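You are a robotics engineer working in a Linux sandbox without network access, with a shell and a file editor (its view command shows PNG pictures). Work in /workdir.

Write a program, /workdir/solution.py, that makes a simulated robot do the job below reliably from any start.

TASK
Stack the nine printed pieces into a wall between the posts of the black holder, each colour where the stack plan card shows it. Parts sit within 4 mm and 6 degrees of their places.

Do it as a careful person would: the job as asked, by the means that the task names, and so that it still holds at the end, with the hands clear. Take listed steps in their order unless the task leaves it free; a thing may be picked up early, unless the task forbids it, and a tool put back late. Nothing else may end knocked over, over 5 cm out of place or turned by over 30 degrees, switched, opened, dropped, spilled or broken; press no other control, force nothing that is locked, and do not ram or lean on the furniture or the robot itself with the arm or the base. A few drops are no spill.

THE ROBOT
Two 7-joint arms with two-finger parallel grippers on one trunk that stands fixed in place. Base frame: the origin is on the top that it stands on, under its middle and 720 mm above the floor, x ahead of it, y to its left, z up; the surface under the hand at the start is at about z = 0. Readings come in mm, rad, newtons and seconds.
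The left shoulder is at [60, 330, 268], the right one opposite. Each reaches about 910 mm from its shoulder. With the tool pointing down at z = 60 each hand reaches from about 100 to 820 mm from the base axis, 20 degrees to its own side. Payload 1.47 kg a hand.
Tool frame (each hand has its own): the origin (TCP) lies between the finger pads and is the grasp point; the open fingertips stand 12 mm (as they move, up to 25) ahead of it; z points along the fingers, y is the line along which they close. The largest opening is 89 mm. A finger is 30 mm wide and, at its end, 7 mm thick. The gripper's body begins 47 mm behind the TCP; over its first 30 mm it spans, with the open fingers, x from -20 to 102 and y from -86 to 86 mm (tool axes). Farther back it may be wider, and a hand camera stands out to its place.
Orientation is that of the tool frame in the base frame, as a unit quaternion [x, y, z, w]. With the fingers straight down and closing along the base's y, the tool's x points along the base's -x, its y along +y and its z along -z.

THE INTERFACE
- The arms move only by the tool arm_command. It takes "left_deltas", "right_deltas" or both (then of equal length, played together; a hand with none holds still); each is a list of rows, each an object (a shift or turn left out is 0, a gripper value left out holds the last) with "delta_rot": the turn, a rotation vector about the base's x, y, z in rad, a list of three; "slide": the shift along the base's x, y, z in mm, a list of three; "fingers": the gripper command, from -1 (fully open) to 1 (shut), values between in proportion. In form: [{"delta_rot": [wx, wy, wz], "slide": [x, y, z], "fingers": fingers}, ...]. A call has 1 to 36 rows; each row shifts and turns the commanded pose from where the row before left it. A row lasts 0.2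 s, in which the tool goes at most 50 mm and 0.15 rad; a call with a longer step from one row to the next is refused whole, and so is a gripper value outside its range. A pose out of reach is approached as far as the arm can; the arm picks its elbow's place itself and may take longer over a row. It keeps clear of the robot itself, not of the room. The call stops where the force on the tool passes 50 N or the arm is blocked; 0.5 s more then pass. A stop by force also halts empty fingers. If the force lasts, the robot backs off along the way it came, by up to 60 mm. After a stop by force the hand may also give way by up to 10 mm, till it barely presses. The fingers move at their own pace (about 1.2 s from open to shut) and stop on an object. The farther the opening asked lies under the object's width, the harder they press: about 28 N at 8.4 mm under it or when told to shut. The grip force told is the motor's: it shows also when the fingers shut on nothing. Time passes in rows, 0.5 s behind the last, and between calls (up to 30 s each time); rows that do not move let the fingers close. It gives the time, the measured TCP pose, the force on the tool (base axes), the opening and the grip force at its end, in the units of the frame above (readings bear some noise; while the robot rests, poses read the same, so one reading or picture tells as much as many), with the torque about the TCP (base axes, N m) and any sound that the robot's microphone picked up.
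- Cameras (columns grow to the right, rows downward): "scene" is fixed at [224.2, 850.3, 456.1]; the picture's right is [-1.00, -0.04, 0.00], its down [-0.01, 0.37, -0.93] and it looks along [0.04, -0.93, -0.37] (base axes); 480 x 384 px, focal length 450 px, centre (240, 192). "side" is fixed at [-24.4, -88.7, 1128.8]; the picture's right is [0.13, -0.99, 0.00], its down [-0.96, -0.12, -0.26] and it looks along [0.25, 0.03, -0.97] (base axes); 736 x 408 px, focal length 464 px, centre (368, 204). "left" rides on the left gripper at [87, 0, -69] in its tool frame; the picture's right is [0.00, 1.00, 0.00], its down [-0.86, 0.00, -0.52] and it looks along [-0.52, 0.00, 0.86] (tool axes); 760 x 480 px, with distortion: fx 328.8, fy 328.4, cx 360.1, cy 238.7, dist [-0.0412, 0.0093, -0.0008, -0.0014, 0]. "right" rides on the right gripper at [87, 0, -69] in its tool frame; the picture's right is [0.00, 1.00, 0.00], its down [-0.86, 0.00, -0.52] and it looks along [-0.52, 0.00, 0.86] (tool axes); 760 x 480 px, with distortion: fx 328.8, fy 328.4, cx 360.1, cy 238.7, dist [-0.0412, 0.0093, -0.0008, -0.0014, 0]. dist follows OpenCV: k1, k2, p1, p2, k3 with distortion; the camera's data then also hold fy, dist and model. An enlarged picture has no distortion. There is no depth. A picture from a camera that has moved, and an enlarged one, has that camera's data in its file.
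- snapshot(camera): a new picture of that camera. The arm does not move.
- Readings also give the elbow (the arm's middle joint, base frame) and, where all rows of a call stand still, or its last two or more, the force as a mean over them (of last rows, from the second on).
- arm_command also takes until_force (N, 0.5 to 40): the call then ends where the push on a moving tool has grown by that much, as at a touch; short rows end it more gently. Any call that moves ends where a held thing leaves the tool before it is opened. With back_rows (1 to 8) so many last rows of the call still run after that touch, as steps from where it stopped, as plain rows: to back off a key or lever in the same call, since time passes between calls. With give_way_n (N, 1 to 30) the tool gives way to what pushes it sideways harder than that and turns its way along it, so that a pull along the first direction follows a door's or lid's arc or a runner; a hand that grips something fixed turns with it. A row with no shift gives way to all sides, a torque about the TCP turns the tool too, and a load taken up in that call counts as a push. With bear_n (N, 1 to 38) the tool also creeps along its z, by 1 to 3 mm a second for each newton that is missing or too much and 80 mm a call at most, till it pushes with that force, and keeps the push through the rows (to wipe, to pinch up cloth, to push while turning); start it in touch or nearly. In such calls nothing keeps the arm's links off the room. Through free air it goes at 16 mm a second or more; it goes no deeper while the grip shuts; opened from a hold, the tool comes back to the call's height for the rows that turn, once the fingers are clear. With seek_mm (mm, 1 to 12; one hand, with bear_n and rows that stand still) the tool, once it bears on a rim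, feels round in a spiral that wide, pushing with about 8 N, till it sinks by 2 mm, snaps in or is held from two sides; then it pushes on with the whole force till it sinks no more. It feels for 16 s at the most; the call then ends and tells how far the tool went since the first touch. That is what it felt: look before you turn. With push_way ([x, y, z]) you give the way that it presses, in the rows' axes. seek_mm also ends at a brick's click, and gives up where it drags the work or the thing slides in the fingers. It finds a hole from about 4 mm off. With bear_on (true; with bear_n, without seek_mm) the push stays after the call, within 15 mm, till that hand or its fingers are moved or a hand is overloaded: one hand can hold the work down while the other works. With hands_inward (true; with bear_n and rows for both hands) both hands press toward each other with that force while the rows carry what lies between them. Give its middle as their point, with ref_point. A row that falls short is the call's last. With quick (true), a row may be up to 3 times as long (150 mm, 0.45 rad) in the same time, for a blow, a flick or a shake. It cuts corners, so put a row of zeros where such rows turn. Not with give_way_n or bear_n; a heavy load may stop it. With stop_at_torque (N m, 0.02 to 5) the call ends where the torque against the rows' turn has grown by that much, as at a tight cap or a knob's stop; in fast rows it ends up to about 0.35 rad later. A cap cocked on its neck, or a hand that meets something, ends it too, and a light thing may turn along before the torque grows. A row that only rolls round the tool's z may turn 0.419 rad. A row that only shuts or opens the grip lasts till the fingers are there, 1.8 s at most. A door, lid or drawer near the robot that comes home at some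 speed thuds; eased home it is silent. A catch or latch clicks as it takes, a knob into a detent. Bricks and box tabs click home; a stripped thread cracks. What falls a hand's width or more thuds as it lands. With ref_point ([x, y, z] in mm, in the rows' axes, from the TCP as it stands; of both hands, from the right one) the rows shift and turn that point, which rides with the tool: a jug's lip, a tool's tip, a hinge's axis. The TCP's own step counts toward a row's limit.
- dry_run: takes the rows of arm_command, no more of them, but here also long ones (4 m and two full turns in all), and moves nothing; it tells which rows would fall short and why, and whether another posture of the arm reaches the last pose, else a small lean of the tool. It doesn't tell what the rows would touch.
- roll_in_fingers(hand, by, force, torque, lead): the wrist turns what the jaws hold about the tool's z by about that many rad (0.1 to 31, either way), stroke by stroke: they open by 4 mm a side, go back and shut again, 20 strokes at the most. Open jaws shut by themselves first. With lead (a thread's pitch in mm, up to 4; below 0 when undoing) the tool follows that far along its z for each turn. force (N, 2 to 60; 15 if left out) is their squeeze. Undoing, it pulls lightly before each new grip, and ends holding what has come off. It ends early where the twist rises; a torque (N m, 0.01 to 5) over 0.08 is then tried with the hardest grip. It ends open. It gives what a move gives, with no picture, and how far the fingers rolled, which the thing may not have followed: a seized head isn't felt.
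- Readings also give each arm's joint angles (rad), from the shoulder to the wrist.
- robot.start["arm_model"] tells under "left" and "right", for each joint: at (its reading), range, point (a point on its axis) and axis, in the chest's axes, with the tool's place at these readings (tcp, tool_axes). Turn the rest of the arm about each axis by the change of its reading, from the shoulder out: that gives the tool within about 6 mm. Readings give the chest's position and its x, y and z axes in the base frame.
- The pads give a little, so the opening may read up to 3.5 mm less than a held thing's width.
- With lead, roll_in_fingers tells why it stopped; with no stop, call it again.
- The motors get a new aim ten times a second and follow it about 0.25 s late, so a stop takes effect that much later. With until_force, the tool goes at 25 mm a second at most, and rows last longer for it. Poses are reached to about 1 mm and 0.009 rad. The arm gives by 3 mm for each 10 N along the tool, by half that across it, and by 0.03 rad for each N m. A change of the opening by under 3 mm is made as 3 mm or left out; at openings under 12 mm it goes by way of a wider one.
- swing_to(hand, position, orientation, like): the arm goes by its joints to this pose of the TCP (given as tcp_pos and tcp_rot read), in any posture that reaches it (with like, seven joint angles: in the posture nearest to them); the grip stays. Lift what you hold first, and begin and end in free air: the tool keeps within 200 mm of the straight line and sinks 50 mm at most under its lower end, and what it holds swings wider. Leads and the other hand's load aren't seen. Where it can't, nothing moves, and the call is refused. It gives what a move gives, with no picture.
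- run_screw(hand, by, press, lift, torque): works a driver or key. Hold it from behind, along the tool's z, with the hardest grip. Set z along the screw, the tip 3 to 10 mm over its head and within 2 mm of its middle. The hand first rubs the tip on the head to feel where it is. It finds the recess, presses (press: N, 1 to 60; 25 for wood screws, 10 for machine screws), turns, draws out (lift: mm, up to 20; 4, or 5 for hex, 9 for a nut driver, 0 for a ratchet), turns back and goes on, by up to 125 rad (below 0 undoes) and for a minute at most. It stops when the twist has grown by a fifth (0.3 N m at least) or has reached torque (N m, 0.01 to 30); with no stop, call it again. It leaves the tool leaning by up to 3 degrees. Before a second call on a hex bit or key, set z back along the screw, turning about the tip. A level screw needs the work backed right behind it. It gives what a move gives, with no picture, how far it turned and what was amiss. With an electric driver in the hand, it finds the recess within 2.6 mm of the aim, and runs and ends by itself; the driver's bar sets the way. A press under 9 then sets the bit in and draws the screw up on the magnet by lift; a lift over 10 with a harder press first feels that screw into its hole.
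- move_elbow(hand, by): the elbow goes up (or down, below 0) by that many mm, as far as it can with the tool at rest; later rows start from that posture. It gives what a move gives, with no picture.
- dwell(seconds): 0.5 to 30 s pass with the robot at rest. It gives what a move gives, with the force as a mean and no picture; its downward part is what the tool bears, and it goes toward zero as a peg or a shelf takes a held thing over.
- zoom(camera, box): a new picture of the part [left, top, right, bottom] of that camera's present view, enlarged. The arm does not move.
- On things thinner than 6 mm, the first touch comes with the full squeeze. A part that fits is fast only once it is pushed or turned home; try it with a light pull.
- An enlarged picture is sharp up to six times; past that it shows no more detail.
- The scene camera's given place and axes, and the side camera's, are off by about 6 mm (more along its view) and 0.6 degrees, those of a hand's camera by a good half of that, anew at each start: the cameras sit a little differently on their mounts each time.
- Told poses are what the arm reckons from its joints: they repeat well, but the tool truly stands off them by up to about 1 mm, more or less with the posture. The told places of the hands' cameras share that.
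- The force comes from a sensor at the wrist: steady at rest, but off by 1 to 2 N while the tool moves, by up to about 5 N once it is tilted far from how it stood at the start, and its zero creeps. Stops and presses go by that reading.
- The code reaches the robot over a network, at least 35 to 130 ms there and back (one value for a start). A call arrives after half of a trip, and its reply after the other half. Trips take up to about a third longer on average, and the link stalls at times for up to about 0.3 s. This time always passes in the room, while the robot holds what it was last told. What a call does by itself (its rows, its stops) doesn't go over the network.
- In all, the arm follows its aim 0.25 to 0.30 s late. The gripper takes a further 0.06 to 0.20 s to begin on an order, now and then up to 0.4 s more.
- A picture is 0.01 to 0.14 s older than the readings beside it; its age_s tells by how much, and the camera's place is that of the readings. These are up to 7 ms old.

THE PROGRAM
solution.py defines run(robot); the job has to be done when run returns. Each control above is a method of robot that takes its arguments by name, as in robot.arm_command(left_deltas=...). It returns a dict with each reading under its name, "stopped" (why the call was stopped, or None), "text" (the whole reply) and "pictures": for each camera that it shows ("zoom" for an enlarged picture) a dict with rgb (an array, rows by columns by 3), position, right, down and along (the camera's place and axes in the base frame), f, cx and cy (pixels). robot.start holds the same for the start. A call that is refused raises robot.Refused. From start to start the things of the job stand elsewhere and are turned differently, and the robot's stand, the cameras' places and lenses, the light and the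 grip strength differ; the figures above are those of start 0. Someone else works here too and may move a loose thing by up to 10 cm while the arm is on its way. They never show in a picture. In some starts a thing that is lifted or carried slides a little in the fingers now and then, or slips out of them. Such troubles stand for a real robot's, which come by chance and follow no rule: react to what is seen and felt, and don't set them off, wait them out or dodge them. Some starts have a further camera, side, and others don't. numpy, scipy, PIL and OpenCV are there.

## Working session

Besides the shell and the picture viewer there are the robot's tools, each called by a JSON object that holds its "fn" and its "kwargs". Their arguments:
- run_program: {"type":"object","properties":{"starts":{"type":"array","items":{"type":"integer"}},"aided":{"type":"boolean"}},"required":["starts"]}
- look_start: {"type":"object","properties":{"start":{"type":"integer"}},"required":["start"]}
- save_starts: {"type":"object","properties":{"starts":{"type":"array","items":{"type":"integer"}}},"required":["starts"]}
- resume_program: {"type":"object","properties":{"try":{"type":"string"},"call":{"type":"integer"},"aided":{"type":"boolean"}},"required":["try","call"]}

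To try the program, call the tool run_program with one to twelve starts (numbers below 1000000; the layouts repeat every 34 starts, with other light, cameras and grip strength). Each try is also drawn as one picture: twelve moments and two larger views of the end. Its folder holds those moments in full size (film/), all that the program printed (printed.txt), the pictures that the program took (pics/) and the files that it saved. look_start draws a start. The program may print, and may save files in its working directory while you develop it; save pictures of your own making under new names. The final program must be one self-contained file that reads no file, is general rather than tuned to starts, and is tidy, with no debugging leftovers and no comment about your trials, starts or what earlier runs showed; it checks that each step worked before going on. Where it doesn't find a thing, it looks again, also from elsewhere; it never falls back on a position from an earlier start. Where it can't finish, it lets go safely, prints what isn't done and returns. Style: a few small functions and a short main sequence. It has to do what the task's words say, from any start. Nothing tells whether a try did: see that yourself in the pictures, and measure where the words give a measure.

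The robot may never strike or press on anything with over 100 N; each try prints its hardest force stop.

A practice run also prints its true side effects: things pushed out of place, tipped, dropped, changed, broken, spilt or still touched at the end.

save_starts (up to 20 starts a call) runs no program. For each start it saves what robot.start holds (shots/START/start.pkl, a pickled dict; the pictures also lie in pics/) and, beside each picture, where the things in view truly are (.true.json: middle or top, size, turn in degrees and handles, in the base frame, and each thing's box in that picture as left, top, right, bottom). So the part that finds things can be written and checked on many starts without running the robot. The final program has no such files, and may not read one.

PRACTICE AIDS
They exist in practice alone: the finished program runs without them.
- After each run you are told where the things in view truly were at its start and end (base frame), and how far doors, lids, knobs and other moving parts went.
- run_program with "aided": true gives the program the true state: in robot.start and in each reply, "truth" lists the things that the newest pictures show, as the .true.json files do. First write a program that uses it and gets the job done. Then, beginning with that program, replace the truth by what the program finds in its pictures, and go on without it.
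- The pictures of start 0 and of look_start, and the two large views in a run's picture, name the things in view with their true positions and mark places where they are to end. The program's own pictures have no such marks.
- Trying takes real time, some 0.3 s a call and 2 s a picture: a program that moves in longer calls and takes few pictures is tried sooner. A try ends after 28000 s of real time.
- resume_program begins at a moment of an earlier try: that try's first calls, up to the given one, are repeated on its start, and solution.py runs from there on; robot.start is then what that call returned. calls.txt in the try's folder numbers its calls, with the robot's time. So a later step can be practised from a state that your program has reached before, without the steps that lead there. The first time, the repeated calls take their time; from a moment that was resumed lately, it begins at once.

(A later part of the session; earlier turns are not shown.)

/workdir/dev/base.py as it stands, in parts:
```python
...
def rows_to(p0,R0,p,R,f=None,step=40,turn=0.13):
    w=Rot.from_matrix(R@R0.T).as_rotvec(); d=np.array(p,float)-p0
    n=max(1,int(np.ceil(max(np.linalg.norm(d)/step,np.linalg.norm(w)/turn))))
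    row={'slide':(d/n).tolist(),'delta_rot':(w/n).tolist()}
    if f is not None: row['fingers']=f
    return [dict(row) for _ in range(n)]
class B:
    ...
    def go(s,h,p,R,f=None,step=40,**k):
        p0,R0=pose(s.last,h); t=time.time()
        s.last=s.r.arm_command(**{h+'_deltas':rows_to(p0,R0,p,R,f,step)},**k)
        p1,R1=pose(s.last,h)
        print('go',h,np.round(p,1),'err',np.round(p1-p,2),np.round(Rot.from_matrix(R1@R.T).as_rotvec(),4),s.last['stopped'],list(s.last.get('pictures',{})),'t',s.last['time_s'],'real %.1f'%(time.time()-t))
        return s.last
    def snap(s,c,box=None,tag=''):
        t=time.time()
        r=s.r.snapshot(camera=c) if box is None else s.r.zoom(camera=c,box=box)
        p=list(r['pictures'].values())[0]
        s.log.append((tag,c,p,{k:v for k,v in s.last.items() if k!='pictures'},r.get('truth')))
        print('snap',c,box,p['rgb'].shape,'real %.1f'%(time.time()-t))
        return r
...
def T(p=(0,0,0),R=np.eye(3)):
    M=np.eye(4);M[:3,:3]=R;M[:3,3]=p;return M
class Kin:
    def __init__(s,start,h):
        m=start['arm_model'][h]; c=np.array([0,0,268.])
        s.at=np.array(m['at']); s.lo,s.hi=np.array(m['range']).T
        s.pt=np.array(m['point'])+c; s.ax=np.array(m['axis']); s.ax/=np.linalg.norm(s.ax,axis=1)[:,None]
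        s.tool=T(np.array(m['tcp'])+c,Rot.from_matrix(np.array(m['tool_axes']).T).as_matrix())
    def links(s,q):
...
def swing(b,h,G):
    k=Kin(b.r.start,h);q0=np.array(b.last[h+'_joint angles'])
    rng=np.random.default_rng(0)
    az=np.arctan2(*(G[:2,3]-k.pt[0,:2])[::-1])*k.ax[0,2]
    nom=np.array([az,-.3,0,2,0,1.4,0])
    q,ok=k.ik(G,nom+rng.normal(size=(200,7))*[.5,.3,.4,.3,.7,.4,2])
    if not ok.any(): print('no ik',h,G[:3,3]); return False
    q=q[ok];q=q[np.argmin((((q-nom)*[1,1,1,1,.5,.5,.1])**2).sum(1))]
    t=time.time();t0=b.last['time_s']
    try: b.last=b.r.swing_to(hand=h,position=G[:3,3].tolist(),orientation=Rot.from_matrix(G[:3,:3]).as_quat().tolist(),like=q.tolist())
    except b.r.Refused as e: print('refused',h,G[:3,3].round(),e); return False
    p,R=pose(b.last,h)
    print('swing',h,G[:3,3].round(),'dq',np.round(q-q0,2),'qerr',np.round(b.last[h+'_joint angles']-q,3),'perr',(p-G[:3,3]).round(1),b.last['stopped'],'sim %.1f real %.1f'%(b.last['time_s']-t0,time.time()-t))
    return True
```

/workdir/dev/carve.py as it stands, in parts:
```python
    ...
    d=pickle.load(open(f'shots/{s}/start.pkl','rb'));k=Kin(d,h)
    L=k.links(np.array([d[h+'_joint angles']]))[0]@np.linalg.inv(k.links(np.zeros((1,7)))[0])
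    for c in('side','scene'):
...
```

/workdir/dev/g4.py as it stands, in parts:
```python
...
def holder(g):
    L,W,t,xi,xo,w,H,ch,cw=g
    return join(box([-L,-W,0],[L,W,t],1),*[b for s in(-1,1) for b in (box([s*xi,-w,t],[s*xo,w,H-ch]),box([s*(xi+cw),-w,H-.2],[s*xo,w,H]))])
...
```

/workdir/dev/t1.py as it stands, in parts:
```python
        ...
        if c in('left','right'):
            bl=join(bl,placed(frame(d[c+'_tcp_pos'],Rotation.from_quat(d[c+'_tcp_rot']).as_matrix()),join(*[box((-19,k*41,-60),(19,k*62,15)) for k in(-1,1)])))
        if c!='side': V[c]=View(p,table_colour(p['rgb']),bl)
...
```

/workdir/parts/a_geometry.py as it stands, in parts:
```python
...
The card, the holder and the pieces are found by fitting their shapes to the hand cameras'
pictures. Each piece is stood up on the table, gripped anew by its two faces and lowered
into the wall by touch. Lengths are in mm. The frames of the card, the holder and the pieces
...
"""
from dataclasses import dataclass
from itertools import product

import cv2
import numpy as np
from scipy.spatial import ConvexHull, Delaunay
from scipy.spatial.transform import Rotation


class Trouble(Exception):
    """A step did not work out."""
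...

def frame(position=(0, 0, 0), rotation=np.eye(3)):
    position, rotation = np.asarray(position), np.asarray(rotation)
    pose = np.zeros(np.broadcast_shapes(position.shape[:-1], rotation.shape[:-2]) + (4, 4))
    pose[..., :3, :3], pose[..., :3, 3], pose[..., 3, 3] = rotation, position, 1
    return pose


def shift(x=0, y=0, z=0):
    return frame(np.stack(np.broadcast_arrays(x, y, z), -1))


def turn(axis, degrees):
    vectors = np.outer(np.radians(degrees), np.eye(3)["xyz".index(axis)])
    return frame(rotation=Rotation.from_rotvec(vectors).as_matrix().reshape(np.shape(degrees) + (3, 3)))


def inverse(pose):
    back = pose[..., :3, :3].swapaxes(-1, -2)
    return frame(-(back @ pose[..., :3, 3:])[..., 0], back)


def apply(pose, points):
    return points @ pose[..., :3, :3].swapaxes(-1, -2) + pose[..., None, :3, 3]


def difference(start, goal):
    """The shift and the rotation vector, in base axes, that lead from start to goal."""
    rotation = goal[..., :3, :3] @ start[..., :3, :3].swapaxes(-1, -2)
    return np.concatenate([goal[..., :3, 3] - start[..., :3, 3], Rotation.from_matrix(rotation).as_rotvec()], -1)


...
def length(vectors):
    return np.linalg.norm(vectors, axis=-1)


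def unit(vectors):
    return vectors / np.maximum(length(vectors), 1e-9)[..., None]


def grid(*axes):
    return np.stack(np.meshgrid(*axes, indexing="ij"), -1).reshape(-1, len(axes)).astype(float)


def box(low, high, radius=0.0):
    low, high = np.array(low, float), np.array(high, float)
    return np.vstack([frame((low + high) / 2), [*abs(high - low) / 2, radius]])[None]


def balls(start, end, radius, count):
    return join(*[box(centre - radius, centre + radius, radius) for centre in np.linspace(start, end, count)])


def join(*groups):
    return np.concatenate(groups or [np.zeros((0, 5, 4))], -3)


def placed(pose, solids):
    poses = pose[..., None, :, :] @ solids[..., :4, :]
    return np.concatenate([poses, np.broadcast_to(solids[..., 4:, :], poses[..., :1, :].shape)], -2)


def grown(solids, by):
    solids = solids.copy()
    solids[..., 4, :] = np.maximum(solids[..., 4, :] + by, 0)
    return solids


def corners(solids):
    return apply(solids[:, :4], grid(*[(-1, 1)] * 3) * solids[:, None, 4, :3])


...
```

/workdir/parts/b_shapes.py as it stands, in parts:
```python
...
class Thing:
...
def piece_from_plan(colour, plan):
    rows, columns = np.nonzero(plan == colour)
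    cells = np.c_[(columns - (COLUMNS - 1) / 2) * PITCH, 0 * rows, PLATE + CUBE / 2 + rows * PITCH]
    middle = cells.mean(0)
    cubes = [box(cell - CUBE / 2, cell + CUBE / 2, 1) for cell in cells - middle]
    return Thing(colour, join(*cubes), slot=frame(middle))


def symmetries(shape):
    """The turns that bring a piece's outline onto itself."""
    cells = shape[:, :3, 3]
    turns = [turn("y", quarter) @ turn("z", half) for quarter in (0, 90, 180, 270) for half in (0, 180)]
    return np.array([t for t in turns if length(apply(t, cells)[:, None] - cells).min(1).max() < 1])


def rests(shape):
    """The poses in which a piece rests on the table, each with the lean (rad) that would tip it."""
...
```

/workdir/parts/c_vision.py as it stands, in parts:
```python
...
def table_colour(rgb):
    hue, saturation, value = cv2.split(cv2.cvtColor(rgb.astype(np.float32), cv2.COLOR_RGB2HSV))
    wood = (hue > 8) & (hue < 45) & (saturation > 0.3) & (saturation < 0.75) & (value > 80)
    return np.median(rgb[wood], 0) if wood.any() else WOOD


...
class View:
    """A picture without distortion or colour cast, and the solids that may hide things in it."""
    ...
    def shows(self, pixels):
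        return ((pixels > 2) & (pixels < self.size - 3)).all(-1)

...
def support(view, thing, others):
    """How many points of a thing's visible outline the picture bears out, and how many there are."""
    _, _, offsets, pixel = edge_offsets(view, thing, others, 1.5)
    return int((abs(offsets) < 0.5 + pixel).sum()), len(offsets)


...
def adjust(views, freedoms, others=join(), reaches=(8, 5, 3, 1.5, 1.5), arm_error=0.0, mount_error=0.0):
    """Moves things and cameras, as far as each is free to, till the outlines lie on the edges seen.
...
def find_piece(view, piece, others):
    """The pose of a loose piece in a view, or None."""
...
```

View /workdir/dev/m.png

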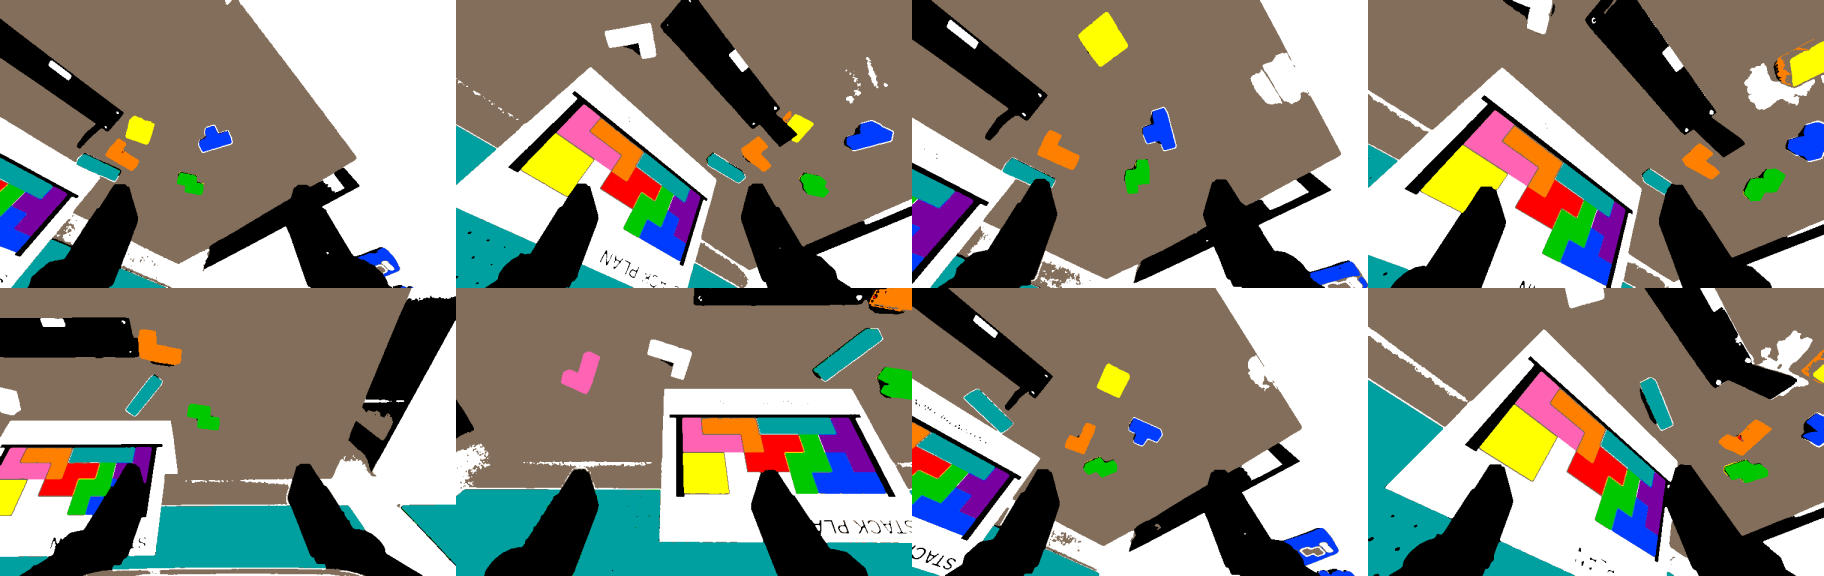

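```bash
cd /workdir; cat > parts/d_arm.py <<'EOF'

# ---------------------------------------------------------------- the arms

WIDE_OPEN, PLAY = 88.8, 16.0
HAND = join(box((-25, -55, -43), (25, 55, -85), 8), box((-42, -58, -85), (42, 58, -180), 20),
            box((-61, -21, -79), (-30, 21, -129), 4), box((69, -19, -61), (117, 19, -111), 12),
            box((36, -10, -88), (85, 10, -132), 8))


def fingertip(opening):
    """How far the fingertips stand ahead of the TCP."""
    return np.sqrt(55.0 ** 2 - (opening / 2 - 9) ** 2) - 30


def fingers(shut, opened):
    """The room that the fingers take up between two openings, in the tool frame."""
    inner, outer, tip = shut / 2, opened / 2, fingertip(shut)
    one = join(box((-15.5, inner, tip), (15.5, outer + 7, tip - 14)),
               box((-16, inner, tip - 12), (16, outer + 14, tip - 40)),
               box((-16, inner + 2, tip - 36), (16, outer + 26, tip - 72), 5),
               box((-8, outer + 20, tip - 52), (8, min(86, outer + 50), -95), 5))
    return join(one, placed(turn("z", 180), one))


def link_solids(side):
    """Balls that cover each link of the arm as it stands with all joints at zero."""
    chains = {1: [((0, 80, 0), (0, 75, 117), 50, 3), ((0, 0, 112), (0, 0, 172), 50, 2)],
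              2: [((0, 0, 227), (52, 30, 293), 50, 2)],
              3: [((52, -55, 293), (-25, -50, 387), 48, 3), ((-25, 0, 372), (-25, 0, 477), 46, 3)],
              4: [((-25, -35, 532), (-25, -42, 635), 44, 3)],
              5: [((-25, 20, 635), (-95, 0, 622), 48, 2), ((-60, 10, 645), (-101, 0, 675), 46, 2)]}
    flip = np.array([1, -side, 1])
    return {link: join(*[balls(start * flip, end * flip, *size) for start, end, *size in rows])
            for link, rows in chains.items()}


class Arm:
    """One arm's kinematics, shape, controls and camera. Both arms share the newest readings."""

    def __init__(self, robot, name, readings):
        self.robot, self.name, self.readings = robot, name, readings
        self.side = 1 if name == "left" else -1
        model, chest = robot.start["arm_model"][name], np.array(robot.start["chest position"])
        self.at, (self.low, self.high) = np.array(model["at"]), np.array(model["range"]).T
        self.points, self.axes = model["point"] + chest, unit(np.array(model["axis"]))
        self.tool_at = frame(model["tcp"] + chest, Rotation.from_matrix(np.transpose(model["tool_axes"])).as_matrix())
        self.shoulder = self.points[0]
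        upright = inverse(self.links(np.zeros((1, 7)))[0]) @ frame(self.shoulder)
        self.shapes = {link: placed(upright[link], solids) for link, solids in link_solids(self.side).items()}
        self.column = placed(shift(*self.shoulder[:2]), join(
            box((-52, -52, -60), (52, 52, 325), 52), box((-110, -25, 0), (0, 25, 65)),
            *[placed(turn("z", angle), box((-64, -27, 0), (64, 27, 12))) for angle in (0, 45, 90, 135)]))
        self.woods = [table_colour(robot.start["pictures"][name]["rgb"])]
        self.mount = np.eye(4)
        self.camera = inverse(self.pose) @ View(robot.start["pictures"][name], WOOD, join()).pose
        self.home = self.posture

    @property
    def pose(self):
        rotation = Rotation.from_quat(self.readings[self.name + "_tcp_rot"]).as_matrix()
        return frame(self.readings[self.name + "_tcp_pos"], rotation)

    @property
    def posture(self):
        return np.array(self.readings[self.name + "_joint angles"])

    @property
    def opening(self):
        return self.readings[self.name + "_gripper_width"]

    def links(self, postures):
        turns = Rotation.from_rotvec(((postures - self.at)[..., None] * self.axes).reshape(-1, 3))
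        turns = turns.as_matrix().reshape(-1, 7, 3, 3)
        links = frame(self.points - (turns @ self.points[..., None])[..., 0], turns)
        for joint in range(1, 7):
            links[:, joint] = links[:, joint - 1] @ links[:, joint]
        return links

    def tools(self, postures):
        return self.links(postures)[:, 6] @ self.tool_at

    def plain_postures(self, goals):
        """Postures with the elbow up that face the goals."""
        wrist = (goals @ shift(z=-247))[:, :3, 3] - self.shoulder
        postures = np.tile([0, 0, 0, 2, 0, 1.15, 0], (len(goals), 1))
        postures[:, 0] = np.arctan2(wrist[:, 1], wrist[:, 0]) * self.axes[0, 2]
        rest = inverse(self.tools(postures)) @ goals
        roll = np.arctan2(rest[:, 1, 0] - rest[:, 0, 1], rest[:, 0, 0] + rest[:, 1, 1])
        postures[:, 6] = roll * (self.axes[6] @ self.tool_at[:3, 2])
        return postures

    def solve(self, goals, near=None):
        """Postures that reach the goals, and how strained each is (infinite if out of reach)."""
        postures = self.plain_postures(goals) if near is None else near + np.zeros((len(goals), 7))
        for _ in range(10 if near is None else 5):
            links = self.links(postures)
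            tools = links[:, 6] @ self.tool_at
            axes = (links[..., :3, :3] @ self.axes[..., None])[..., 0]
            levers = tools[:, None, :3, 3] - apply(links, self.points[:, None])[:, :, 0]
            slopes = np.concatenate([np.cross(axes, levers) / 300, axes], 2)
            square = slopes.swapaxes(1, 2) @ slopes + 1e-3 * np.eye(6)
            error = difference(tools, goals) / (300, 300, 300, 1, 1, 1)
            step = (slopes @ np.linalg.solve(square, error[..., None]))[..., 0]
            postures += step / np.maximum(1, abs(step).max(1, keepdims=True) / 0.5)
        if near is None:
            postures[:, 6] = (postures[:, 6] + np.pi) % (2 * np.pi) - np.pi
        room = np.minimum(postures - self.low, self.high - postures).min(1)
        room = np.minimum(room, np.sqrt(np.linalg.eigvalsh(square)[:, 0]) - 0.04)
        return postures, np.where((length(error) < 2e-3) & (room > 0.08), 0.15 / np.maximum(room, 0.08), np.inf)

    def solids(self, posture):
        links = self.links(posture[None])[0]
        hand = placed(links[6] @ self.tool_at, join(HAND, fingers(self.opening, self.opening)))
        return join(self.column, hand, *[placed(links[link], shape) for link, shape in self.shapes.items()])

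    def clearance(self, postures, carried, obstacles):
        """The least gap to the obstacles and to itself; carried are the fingers and their load."""
        links = self.links(postures)
        parts = {link: placed(links[:, link], shape) for link, shape in self.shapes.items()}
        hand = join(*[placed(links[:, 6] @ self.tool_at, solids) for solids in (HAND, carried)])
        outer = join(hand, parts[5], parts[4])
        return np.min([clearance(join(outer, parts[3], parts[2], parts[1]), obstacles),
                       clearance(outer, self.column, 28) - 8,
                       clearance(placed(inverse(links[:, 1]), outer), self.shapes[1]),
                       clearance(placed(inverse(links[:, 3]), hand), self.shapes[3])], 0)

    def call(self, control, **arguments):
        try:
            reply = getattr(self.robot, control)(**arguments)
        except self.robot.Refused as refusal:
            raise Trouble(f"{control} was refused: {refusal}") from refusal
        self.readings.update(reply)
        return reply

    def slide(self, goal, pace=30.0, **options):
        """Moves the tool straight to the goal at pace mm a row; tells why if it was stopped."""
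        way = difference(self.pose, goal)
        count = int(min(36, max(length(way[:3]) / pace, length(way[3:]) / 0.12) + 1))
        row = {"slide": (way[:3] / count).tolist(), "delta_rot": (way[3:] / count).tolist()}
        return self.call("arm_command", **{self.name + "_deltas": [row] * count}, **options)["stopped"]

    def swing(self, posture):
        goal = self.tools(posture[None])[0]
        return self.call("swing_to", hand=self.name, position=goal[:3, 3].tolist(), like=posture.tolist(),
                         orientation=Rotation.from_matrix(goal[:3, :3]).as_quat().tolist())["stopped"]

    def set_opening(self, opening):
        if abs(opening - self.opening) > 3:
            self.call("arm_command", **{self.name + "_deltas": [{"fingers": 1 - 2 * min(opening / WIDE_OPEN, 1)}]})

EOF
cat > parts/e_job.py <<'EOF'

# ---------------------------------------------------------------- what is known of the scene

class Scene:
    def __init__(self, robot):
        readings = dict(robot.start)
        self.arms = [Arm(robot, name, readings) for name in ("left", "right")]
        self.card, self.holder = Thing("white", CARD), Thing("black", HOLDER)
        self.pieces = []
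        self.area = None        # the part of the table that things were seen to stand on
        self.random = np.random.default_rng(0)

    def other(self, arm):
        return self.arms[arm is self.arms[0]]

    def furniture(self):
        known = [] if self.card.pose is None else [grown(self.card.solids, 7), placed(self.card.pose, BACK_WALL)]
        return join(grown(MAST, 8), *known)

    def things(self, *without):
        return join(*[thing.solids for thing in [self.holder, *self.pieces] if thing not in without])

    def obstacles(self, arm, piece=None, other_at_home=False):
        other = self.other(arm)
        body = grown(other.solids(other.home if other_at_home else other.posture), 10)
        return join(TABLE, self.furniture(), self.things(piece), body)

    def view(self, picture, arm=None):
        blockers = grown(join(MAST, *[each.solids(each.posture) for each in self.arms]), 3)
        blockers = blockers[length(blockers[:, :3, 3] - picture["position"]) > 60]
        if arm is None:
            return View(picture, table_colour(picture["rgb"]), blockers)
        arm.woods.append(table_colour(picture["rgb"]))
        return View(picture, np.median(arm.woods, 0), blockers, arm.mount)

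    def snapshot(self, arm):
        return self.view(arm.call("snapshot", camera=arm.name)["pictures"][arm.name], arm)

    def watch(self, view, held=None):
        """Brings the loose pieces' poses up to date with a view, and returns those that it shows."""
        seen = []
        for piece in self.pieces:
            if piece.seated or piece is held:
                continue
            others = join(self.furniture(), self.things(piece, held))
            trial, good, total = Thing(piece.colour, piece.shape, piece.pose), 0, 0
            if piece.pose is not None and support(view, trial, others)[1] > 40:
                adjust([view], {trial: ON_TABLE}, others)
                good, total = support(view, trial, others)
            pose = trial.pose if good > max(35, 0.65 * total) else find_piece(view, piece, others)
            if pose is not None and (piece.pose is None or total or piece.colour != "white"):
                piece.pose = pose
                seen.append(piece)
            elif total > 50 and good < 0.2 * total:
                piece.pose = None
        return seen


# ---------------------------------------------------------------- travelling

def swing_is_clear(arm, first, last, gaps, end_gaps):
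    """Whether the straight way between two postures is free and one that swing_to takes."""
    shares = np.linspace(0, 1, int(length((last - first) * (2, 2, 2, 2, 1, 1, 0.5)) / 0.05) + 3)
    postures = first + np.outer(shares, last - first)
    spots = arm.tools(postures)[:, :3, 3]
    straight = spots[0] + np.outer(shares, spots[-1] - spots[0])
    if length(spots - straight).max() > 160 or spots[:, 2].min() < straight[:, 2].min() - 35:
        return False
    ramp = np.arange(len(shares)) - 1.5
    return (gaps(postures) > np.minimum(12, np.minimum(end_gaps[0] + ramp, end_gaps[1] + ramp[::-1]))).all()


def find_way(scene, arm, goal, carried, piece):
    """Postures to swing through to the goal, above all that lies on the table."""
    obstacles = join(placed(shift(z=CUBE), TABLE), scene.obstacles(arm, piece))
    ends = np.array([arm.posture, goal])
    raised = [arm.solve(shift(z=height) @ arm.tools(ends), ends)[0] for height in (60, 130, 220)]
    mixed = ends[0] + scene.random.random((120, 7)) * (ends[1] - ends[0]) + scene.random.normal(0, 0.25, (120, 7))
    mixed[:, 1:6] += scene.random.random((120, 1)) * ((-0.5, 0, 2, 0, 1.6) - mixed[:, 1:6])
    nodes = np.vstack([ends, np.clip(np.vstack([*raised, mixed]), arm.low + 0.1, arm.high - 0.1)])
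    gaps = partial(arm.clearance, carried=carried, obstacles=obstacles)
    room = gaps(nodes)
    costs = abs(nodes[:, None] - nodes).max(2) + 0.3 * length(nodes[:, None] - nodes) + 1
    costs[:, 2:] *= room[2:] > 15
    checked = set()
    for _ in range(400):
        before, route = dijkstra(costs, indices=0, return_predecessors=True)[1], [1]
        if before[1] < 0:
            break
        while route[0]:
            route.insert(0, before[route[0]])
        for leg in zip(route, route[1:]):
            if leg not in checked and not swing_is_clear(arm, *nodes[list(leg)], gaps, room[list(leg)]):
                costs[leg] = 0
                break
            checked.add(leg)
        else:
            return nodes[route[1:]]
    raise Trouble(f"the {arm.name} arm has no free way")


def travel(scene, arm, goal, piece=None):
    """Swings an arm, with the piece that it holds, to a posture."""
    if abs(arm.posture - goal).max() < 0.3 and abs(arm.pose - arm.tools(goal[None])[0])[:3, :3].max() < 0.02 \
            and length((arm.pose - arm.tools(goal[None])[0])[:3, 3]) < 3:
        return
    carried = fingers(arm.opening, arm.opening)
    if piece:
        carried = join(carried, placed(inverse(arm.pose), grown(piece.solids, 3)))
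    for posture in find_way(scene, arm, goal, carried, piece):
        stopped = arm.swing(posture)
        if stopped:
            raise Trouble(f"the {arm.name} arm was stopped: {stopped}")


def choose_home(scene, arm):
    """A folded posture, turned away from the work, in which an arm waits for the other."""
    postures = np.tile([0, -0.6, 0, 2.3, 0, 1.45, 0], (5, 1))
    postures[:, 0] = np.radians([95, 110, 125, 140, 155]) * arm.side * arm.axes[0, 2]
    gaps = arm.clearance(postures, fingers(0, WIDE_OPEN), grown(scene.furniture(), 30))
    return postures[gaps.argmax()]


def make_room(scene, arm):
    other = scene.other(arm)
    travel(scene, other, other.home)


def look_at(scene, target, arms, distance=360.0, unlike=(), side=(0, 0, 1)):
    """Aims a hand's camera at a point, if it can from the given side and turned unlike the given views."""
    count, options = 500, []
    toward = unit(unit(np.array(side)) + scene.random.normal(0, 0.35, (count, 3)) * (1, 1, 0))
    right = unit(np.cross(toward, scene.random.normal(size=(count, 3))))
    cameras = frame(target + distance * toward, np.stack([right, np.cross(right, toward), -toward], 2))
    wishes = 12 * (1 - toward @ unit(np.array(side))) + sum(4 * (right @ view.pose[:3, 0]) for view in unlike)
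    for arm in arms:
        postures, strain = arm.solve(cameras @ inverse(arm.camera))
        costs = wishes + strain + 0.5 * abs(postures - arm.posture).max(1)
        gaps = arm.clearance(postures, fingers(0, WIDE_OPEN), grown(scene.obstacles(arm, other_at_home=True), 15))
        options += [(cost, arm, posture) for cost, posture in zip(costs[gaps > 15], postures[gaps > 15]) if cost < np.inf]
    if not options:
        raise Trouble("no hand can look there")
    _, arm, posture = min(options, key=itemgetter(0))
    make_room(scene, arm)
    travel(scene, arm, posture)
    return scene.snapshot(arm)


# ---------------------------------------------------------------- planning the handling

GRIP = np.dtype([("pose", float, (4, 4)), ("width", float), ("cost", float)])
BACK_OFF, LIFT = 70.0, 50.0


@dataclass
class Move:
    """One pick and place; a target of None is the piece's slot in the wall."""
    cost: float
    arm: Arm
    grip: np.void
    target: np.ndarray = None


def make_grips(shape):
    """The tool poses, in a piece's frame, in which both pads bear squarely on it."""
    found, cells = [], shape[:, :3, 3]
    pad = grid(np.linspace(-13, 13, 7), [0], np.linspace(-12, 21, 9))
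    rim = np.r_[pad, grid((-19, 19), [0], range(-44, 29, 8)), grid((-9, 0, 9), [0], (28, -24, -44))]
    for axis, base in enumerate((turn("z", 90), frame(), turn("x", 90))):
        for angle in range(0, 360, 15):
            tools = base @ turn("y", angle) @ frame(grid(np.arange(-42, 43, 3.5), [0], np.arange(-54, 20, 3)))
            across = [k for k in range(3) if k != axis]
            over = (abs(apply(tools, rim)[:, :, None, across] - cells[:, across]) < CUBE / 2 + 0.5).all(-1)
            low, high = np.where(over, cells[:, axis], 99).min(2), np.where(over, cells[:, axis], -99).max(2)
            bears = ((low == low.min(1)[:, None]) & (high == high.max(1)[:, None]) & over.any(2))[:, :len(pad)]
            grips, share = np.zeros(len(tools), GRIP), bears.mean(1)
            middle = (apply(tools, pad) * bears[..., None]).mean(1) / np.maximum(share, 0.01)[:, None]
            tools[:, axis, 3] = (low.min(1) + high.max(1)) / 2
            grips["pose"], grips["width"] = tools, high.max(1) - low.min(1) + CUBE
            grips["cost"] = 0.6 / np.maximum(share, 0.01) + length(middle[:, across]) / 25
            clear = apply(inverse(tools), corners(shape).reshape(-1, 3))[..., 2].min(1) > -38
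            found.append(grips[clear & (share > 0.22) & (grips["width"] < 60)])
    grips = np.concatenate(found * 2)
    grips["pose"][len(grips) // 2:] @= turn("z", 180)
    return grips


def finger_room(grips):
    narrow, wide = (fingers(width, width + PLAY) for width in (CUBE, CUBE + PITCH))
    return np.where((grips["width"] > 40)[:, None, None, None], wide, narrow)


def rated(grips, pose, obstacles, tilt_cost=1.0):
    """Those grips that leave the hand free with the piece at a pose, with their costs raised to suit."""
    tilt = np.degrees(np.arccos(np.clip(-(pose @ grips["pose"])[:, 2, 2], -1, 1)))
    grips, tilt = grips[tilt < 65], tilt[tilt < 65]
    hands = join(*[placed(pose @ grips["pose"], solids) for solids in (HAND, finger_room(grips))])
    lowest = hands[..., 2, 3] - (abs(hands[..., 2, :3]) * (hands[..., 4, :3] - hands[..., 4, 3:])).sum(-1)
    above = (lowest - hands[..., 4, 3]).min(1) > 3
    grips, gaps = grips[above], clearance(hands[above], obstacles, 10.0)
    grips["cost"] += tilt_cost * (tilt[above] / 45) ** 2 + 4 / np.maximum(gaps, 1)
    return grips[gaps > 2.5]


def varied(grips, each=2):
    """The best few grips of each direction."""
    grips = grips[np.argsort(grips["cost"])]
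    _, kinds = np.unique(np.rint(grips["pose"][:, :3, :3] * 19.3).astype(int), axis=0, return_inverse=True)
    return grips[sorted(index for kind in set(kinds) for index in np.flatnonzero(kinds == kind)[:each])]


def way_out(scene, piece, in_wall):
    """The shifts that take a held piece from its place into free air."""
    if not in_wall:
        return [shift(z=LIFT)]
    cubes = apply(piece.slot, piece.shape[:, :3, 3])
    near = [cube[2] for other in scene.pieces if other.seated and other is not piece
            for cube in apply(other.slot, other.shape[:, :3, 3]) if abs(cube[0] - cubes[:, 0]).min() < 1.5 * PITCH]
    rise = max(near, default=0) + PITCH + 12 - cubes[:, 2].min()
    aside = -8 * np.sign(piece.slot[0, 3])
    return [frame(scene.holder.pose[:3, :3] @ step) for step in ((0, 0, rise), (aside, 0, rise), (aside, -60, rise + 10))]


def strain_at(scene, arm, piece, poses, grips, in_wall=False):
    """The cost for an arm of coming to, holding and leaving a piece at these poses; infinite where it can't."""
    obstacles = scene.obstacles(arm, piece, other_at_home=True)[1:]
    tools, room = poses @ grips["pose"], finger_room(grips)
    goals = [tools, tools @ shift(z=-BACK_OFF), tools @ shift(z=-BACK_OFF / 3)]
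    goals += [step @ tools for step in way_out(scene, piece, in_wall)[::2]]
    postures, costs = arm.solve(tools) if len(grips) else (None, np.zeros(0))
    for goal in goals:
        left = np.flatnonzero(costs < np.inf)
        if len(left):
            reached, strain = arm.solve(goal[left], postures[left])
            gaps = arm.clearance(reached, room[left], obstacles)
            costs[left] = np.maximum(costs[left], np.where(gaps > 2, strain + 8 / np.maximum(gaps, 2), np.inf))
    return costs


def holds(scene, piece, pose, grips, in_wall=False):
    """The moves, still without a target, in which an arm can hold the piece at a pose."""
    grips = varied(grips)
    return [Move(cost + grip["cost"], arm, grip) for arm in scene.arms
            for grip, cost in zip(grips, strain_at(scene, arm, piece, pose, grips, in_wall)) if cost < np.inf]


def free_places(scene, piece, count):
    """Random poses on the table with room for a piece, and a cost for lying far off the direct way."""
    spots = apply(scene.holder.pose, grid(range(-480, 481, 20), range(-300, 201, 20), [0]))
    spots = spots[scene.area.find_simplex(spots[:, :2]) >= 0]
    fixed = join(scene.furniture(), scene.things(piece), *[arm.column for arm in scene.arms])
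    spots = spots[clearance(placed(frame(spots), box((-58, -58, -58), (58, 58, 130), 58)), fixed) > 5]
    spots = scene.random.choice(spots, count)
    detour = length(spots - piece.pose[:3, 3]) + length(spots - (scene.holder.pose @ piece.slot)[:3, 3])
    return frame(spots) @ turn("z", scene.random.uniform(0, 360, count)), detour / 600


def tried_at(scene, piece, moves, places, costs):
    """Draws one of the moves for each place, the cheap ones more often, and adds its cost there."""
    own = np.array([move.cost for move in moves])
    drawn = scene.random.choice(len(moves), len(places), p=softmax(-0.7 * own))
    costs, grips = costs + own[drawn], np.array([move.grip for move in moves], GRIP)[drawn]
    for arm in scene.arms:
        mine = np.array([move.arm is arm for move in moves])[drawn] & (costs < np.inf)
        costs[mine] += strain_at(scene, arm, piece, places[mine], grips[mine])
    return [moves[index] for index in drawn], costs


def plan_regrip(scene, piece, picks, ends, count):
    """The best move that stands a piece on the table so that it can go on from there into the wall."""
    best = Move(np.inf, None, None)
    for rest, lean in rests(piece.shape):
        lasts = holds(scene, piece, scene.holder.pose @ piece.slot, rated(ends, rest, join()), True)
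        firsts = [replace(move, target=twin) for twin in symmetries(piece.shape) if lasts
                  for move in holds(scene, piece, piece.pose, rated(picks, rest @ twin, join()))]
        if firsts:
            places, costs = free_places(scene, piece, count)
            firsts, costs = tried_at(scene, piece, [replace(move, grip=moved_grip(move.target, move.grip))
                                                    for move in firsts], places @ rest, costs + 0.3 / lean)
            lasts, costs = tried_at(scene, piece, lasts, places @ rest, costs)
            costs += [0.7 * (first.arm is not last.arm) for first, last in zip(firsts, lasts)]
            if costs.min() < best.cost:
                first, place = firsts[costs.argmin()], places[costs.argmin()] @ rest
                best = Move(costs.min(), first.arm, moved_grip(inverse(first.target), first.grip), place @ first.target)
    return best if best.arm else None


def moved_grip(twin, grip):
    return np.array((twin @ grip["pose"], grip["width"], grip["cost"]), GRIP)[()]


def plan_shift(scene, piece, moves_for_rest, count=300):
    """The best move that lays a piece down in a roomy place."""
    best = Move(np.inf, None, None)
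    for rest, lean in rests(piece.shape):
        moves = moves_for_rest(rest)
        if moves:
            places, costs = free_places(scene, piece, count)
            probe = placed(places, box((-50, -50, -30), (50, 50, 160), 50))
            fixed = join(scene.furniture(), scene.things(piece), *[grown(arm.column, 130) for arm in scene.arms])
            costs += 0.3 / lean - clearance(probe, fixed, 100.0) / 25
            moves, costs = tried_at(scene, piece, moves, places @ rest, costs)
            if costs.min() < best.cost:
                best = replace(moves[costs.argmin()], cost=costs.min(), target=places[costs.argmin()] @ rest)
    if not best.arm:
        raise Trouble("no hand can move it")
    return best


def plan_move(scene, piece, grips):
    """The next move for a piece: into the wall, else upright for a new grip, else to a better place."""
    fixed, slot = join(scene.furniture(), scene.things(piece)), scene.holder.pose @ piece.slot
    by_faces = grips[abs(grips["pose"][:, 1, 1]) > 0.9]
    ends, direct = rated(by_faces, slot, fixed, 2.0), []
    for twin in symmetries(piece.shape):
        for move in holds(scene, piece, piece.pose @ twin, rated(ends, piece.pose @ twin, fixed)):
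            move.cost += strain_at(scene, move.arm, piece, slot, move.grip[None], True)[0]
            direct += [(move.cost, move, piece.pose @ twin)] * bool(move.cost < np.inf)
    if direct:
        _, move, piece.pose = min(direct, key=itemgetter(0))
        return move
    picks = rated(grips, piece.pose, fixed)
    return (plan_regrip(scene, piece, picks, ends, 500) or plan_regrip(scene, piece, picks, ends, 2000)
            or plan_shift(scene, piece, lambda rest: holds(scene, piece, piece.pose, rated(picks, rest, join()))))

EOF
python3 - <<'EOF'
s=open('/workdir/parts/a_geometry.py').read()
s=s.replace("from dataclasses import dataclass\nfrom itertools import product\n","from dataclasses import dataclass, replace\nfrom functools import partial\nfrom itertools import product\nfrom operator import itemgetter\n")
s=s.replace("from scipy.spatial import","from scipy.sparse.csgraph import dijkstra\nfrom scipy.spatial import").replace("import Rotation\n","import Rotation\nfrom scipy.special import softmax\n")
open('/workdir/parts/a_geometry.py','w').write(s)
EOF
cat > dev/lib.py <<'EOF'
import pickle,time,sys,json,glob,os
os.environ['OMP_NUM_THREADS']=os.environ['OPENBLAS_NUM_THREADS']='1'
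_f=f'/tmp/sol_{os.getpid()}.py'
open(_f,'w').write(''.join(open(f).read() for f in sorted(glob.glob('/workdir/parts/[a-z]_*.py'))))
exec(compile(open(_f).read(),_f,'exec'))
np.set_printoptions(precision=1,suppress=True,linewidth=170)
PAL=np.array([[180,100,255],[0,0,255],[0,128,255],[0,255,255],[0,200,0],[160,160,0],[255,60,0],[160,0,120],[255,255,255],[0,0,0],[90,110,130]],'u1')
PLAN=np.array([[dict(P='purple',T='teal',O='orange',K='pink',G='green',R='red',B='blue',W='white',Y='yellow')[c] for c in r] for r in['PTTTTOOOK','PPGRROKKK','PBGGRRWYY','BBBGWWWYY']])
def xyh(T): return np.r_[T[:2,3],np.degrees(np.arctan2(T[1,0],T[0,0]))]
def truth(s):
    th={}
    for f in glob.glob(f'/workdir/shots/{s}/pics/*.true.json'):
        for t in json.load(open(f))['things']: th[t['name'].split()[0]]=t
    return th
def true_pose(pc,t):
    cc=corners(pc.shape).reshape(-1,3)
    return shift(*t['centre'][:2],13.5)@turn('z',t['yaw'])@turn('x',-90)@frame(-(cc.min(0)+cc.max(0))/2)
class Fake:
    class Refused(Exception): pass
    def __init__(s,start): s.start=start; s.swings=0; s.t=0
    def swing_to(s,hand,position,orientation,like):
        s.swings+=1
        return {'stopped':None,hand+'_tcp_pos':position,hand+'_tcp_rot':orientation,hand+'_joint angles':like}
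EOF
cat > dev/t2.py <<'EOF'
from lib import *
L=pickle.load(open('dev/layouts.pkl','rb'))
def setq(arm,q): arm.swing(q); arm.robot.swings-=1
for s in map(int,sys.argv[1:]):
    if s not in L: continue
    rb=Fake(pickle.load(open(f'shots/{s}/start.pkl','rb')));sc=Scene(rb);sc.card.pose,sc.holder.pose=L[s];th=truth(s)
    sc.pieces=[piece_from_plan(c,PLAN) for c in 'teal purple orange pink red white yellow green blue'.split()]
    for p in sc.pieces: p.pose=true_pose(p,th[p.colour])
    sc.area=Delaunay(np.vstack([corners(p.solids).reshape(-1,3)[:,:2] for p in sc.pieces+[sc.card]]+[a.shoulder[:2] for a in sc.arms]))
    for a in sc.arms: a.home=choose_home(sc,a)
    out='';t0=time.time();tp=0
    for p in sc.pieces:
        G=make_grips(p.shape);out+=' '+p.colour[:2]+':'
        try:
          for k in range(5):
            t=time.time();m=plan_move(sc,p,G);tp+=time.time()-t;arm=m.arm;make_room(sc,arm)
            wall=m.target is None;tg=sc.holder.pose@p.slot if wall else m.target
            T0=(p.pose@m.grip['pose'])[None];T1=(tg@m.grip['pose'])[None];q0=arm.solve(T0)[0];q1=arm.solve(T1)[0]
            out+='%s%d/%d'%(arm.name[0].upper() if wall else arm.name[0],*[round(np.degrees(np.arccos(-T[0,2,2]*.99999))) for T in(T0,T1)])
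            arm.readings[arm.name+'_gripper_width']=m.grip['width']+PLAY
            travel(sc,arm,arm.solve(T0@shift(z=-BACK_OFF),q0)[0][0]);arm.readings[arm.name+'_gripper_width']=m.grip['width']
            setq(arm,arm.solve(shift(z=LIFT)@T0,q0)[0][0]);p.pose=shift(z=LIFT)@p.pose
            travel(sc,arm,arm.solve(way_out(sc,p,wall)[-1]@T1,q1)[0][0],p)
            setq(arm,arm.solve(T1@shift(z=-BACK_OFF),q1)[0][0]);p.pose=tg
            if wall: break
        except Trouble as e: out+='!!'+str(e)
        p.seated=True;p.pose=sc.holder.pose@p.slot
    print(s,'%.0f/%.0fs'%(tp,time.time()-t0),rb.swings,out,flush=True)
EOF
python3 dev/t2.py 0 1 3 4 7
```

```text
0 13/25s 79  te:l45/45L60/30 pu:r30/60L0/0 or:r45/45R60/30 pi:r45/45R45/45 re:r45/45R0/0 wh:r45/45R45/45 ye:r30/60R0/0 gr:l45/60R30/15 bl:l30/60L45/45
1 12/23s 66  te:l30/60L60/30 pu:r45/45R0/0 or:l45/45L0/0 pi:r30/60R60/30 re:r45/60R45/0 wh:r45/45R45/45 ye:r30/60!!the right arm has no free way gr:l45/60L45/0 bl:r45/60L30/15
3 10/19s 10  te:!!the right arm has no free way pu:r45/45!!the right arm has no free way or:!!the right arm has no free way pi:!!the right arm has no free way re:r0/0r45/45!!the right arm has no free way wh:!!the right arm has no free way ye:!!the right arm has no free way gr:!!the right arm has no free way bl:!!the right arm has no free way
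4 13/26s 64  te:l45/45L60/30 pu:l30/60L0/0 or:l45/45L0/0 pi:r60/30L60/30 re:l45/45!!the left arm has no free way wh:l60/30L60/30 ye:l30/60L0/0 gr:l45/60L30/15 bl:l45/45L45/45
7 9/19s 5  te:!!the left arm has no free way pu:!!the left arm has no free way or:!!the left arm has no free way pi:!!the left arm has no free way re:!!the left arm has no free way wh:!!the left arm has no free way ye:!!the left arm has no free way gr:!!the left arm has no free way bl:l60/52L30/15!!the left arm has no free way
```

```bash
cd /workdir; ls; ls parts dev runs; wc -l parts/*
```

```text
dev
parts
pics
runs
shots
solution.py
start0
dev:
base.py
carve.py
col.py
g1.py
g2.py
g3.py
g4.py
kin0.py
layouts.pkl
lib.py
m.png
mont.py
side_0.png
side_12.png
side_18.png
side_24.png
side_30.png
side_6.png
side_rest.png
t1.py
t2.py

parts:
a_geometry.py
b_shapes.py
c_vision.py
d_arm.py
e_job.py

runs:
003_start0
004_start0
005_start0
  137 parts/a_geometry.py
   66 parts/b_shapes.py
  251 parts/c_vision.py
  150 parts/d_arm.py
  325 parts/e_job.py
  929 total
```

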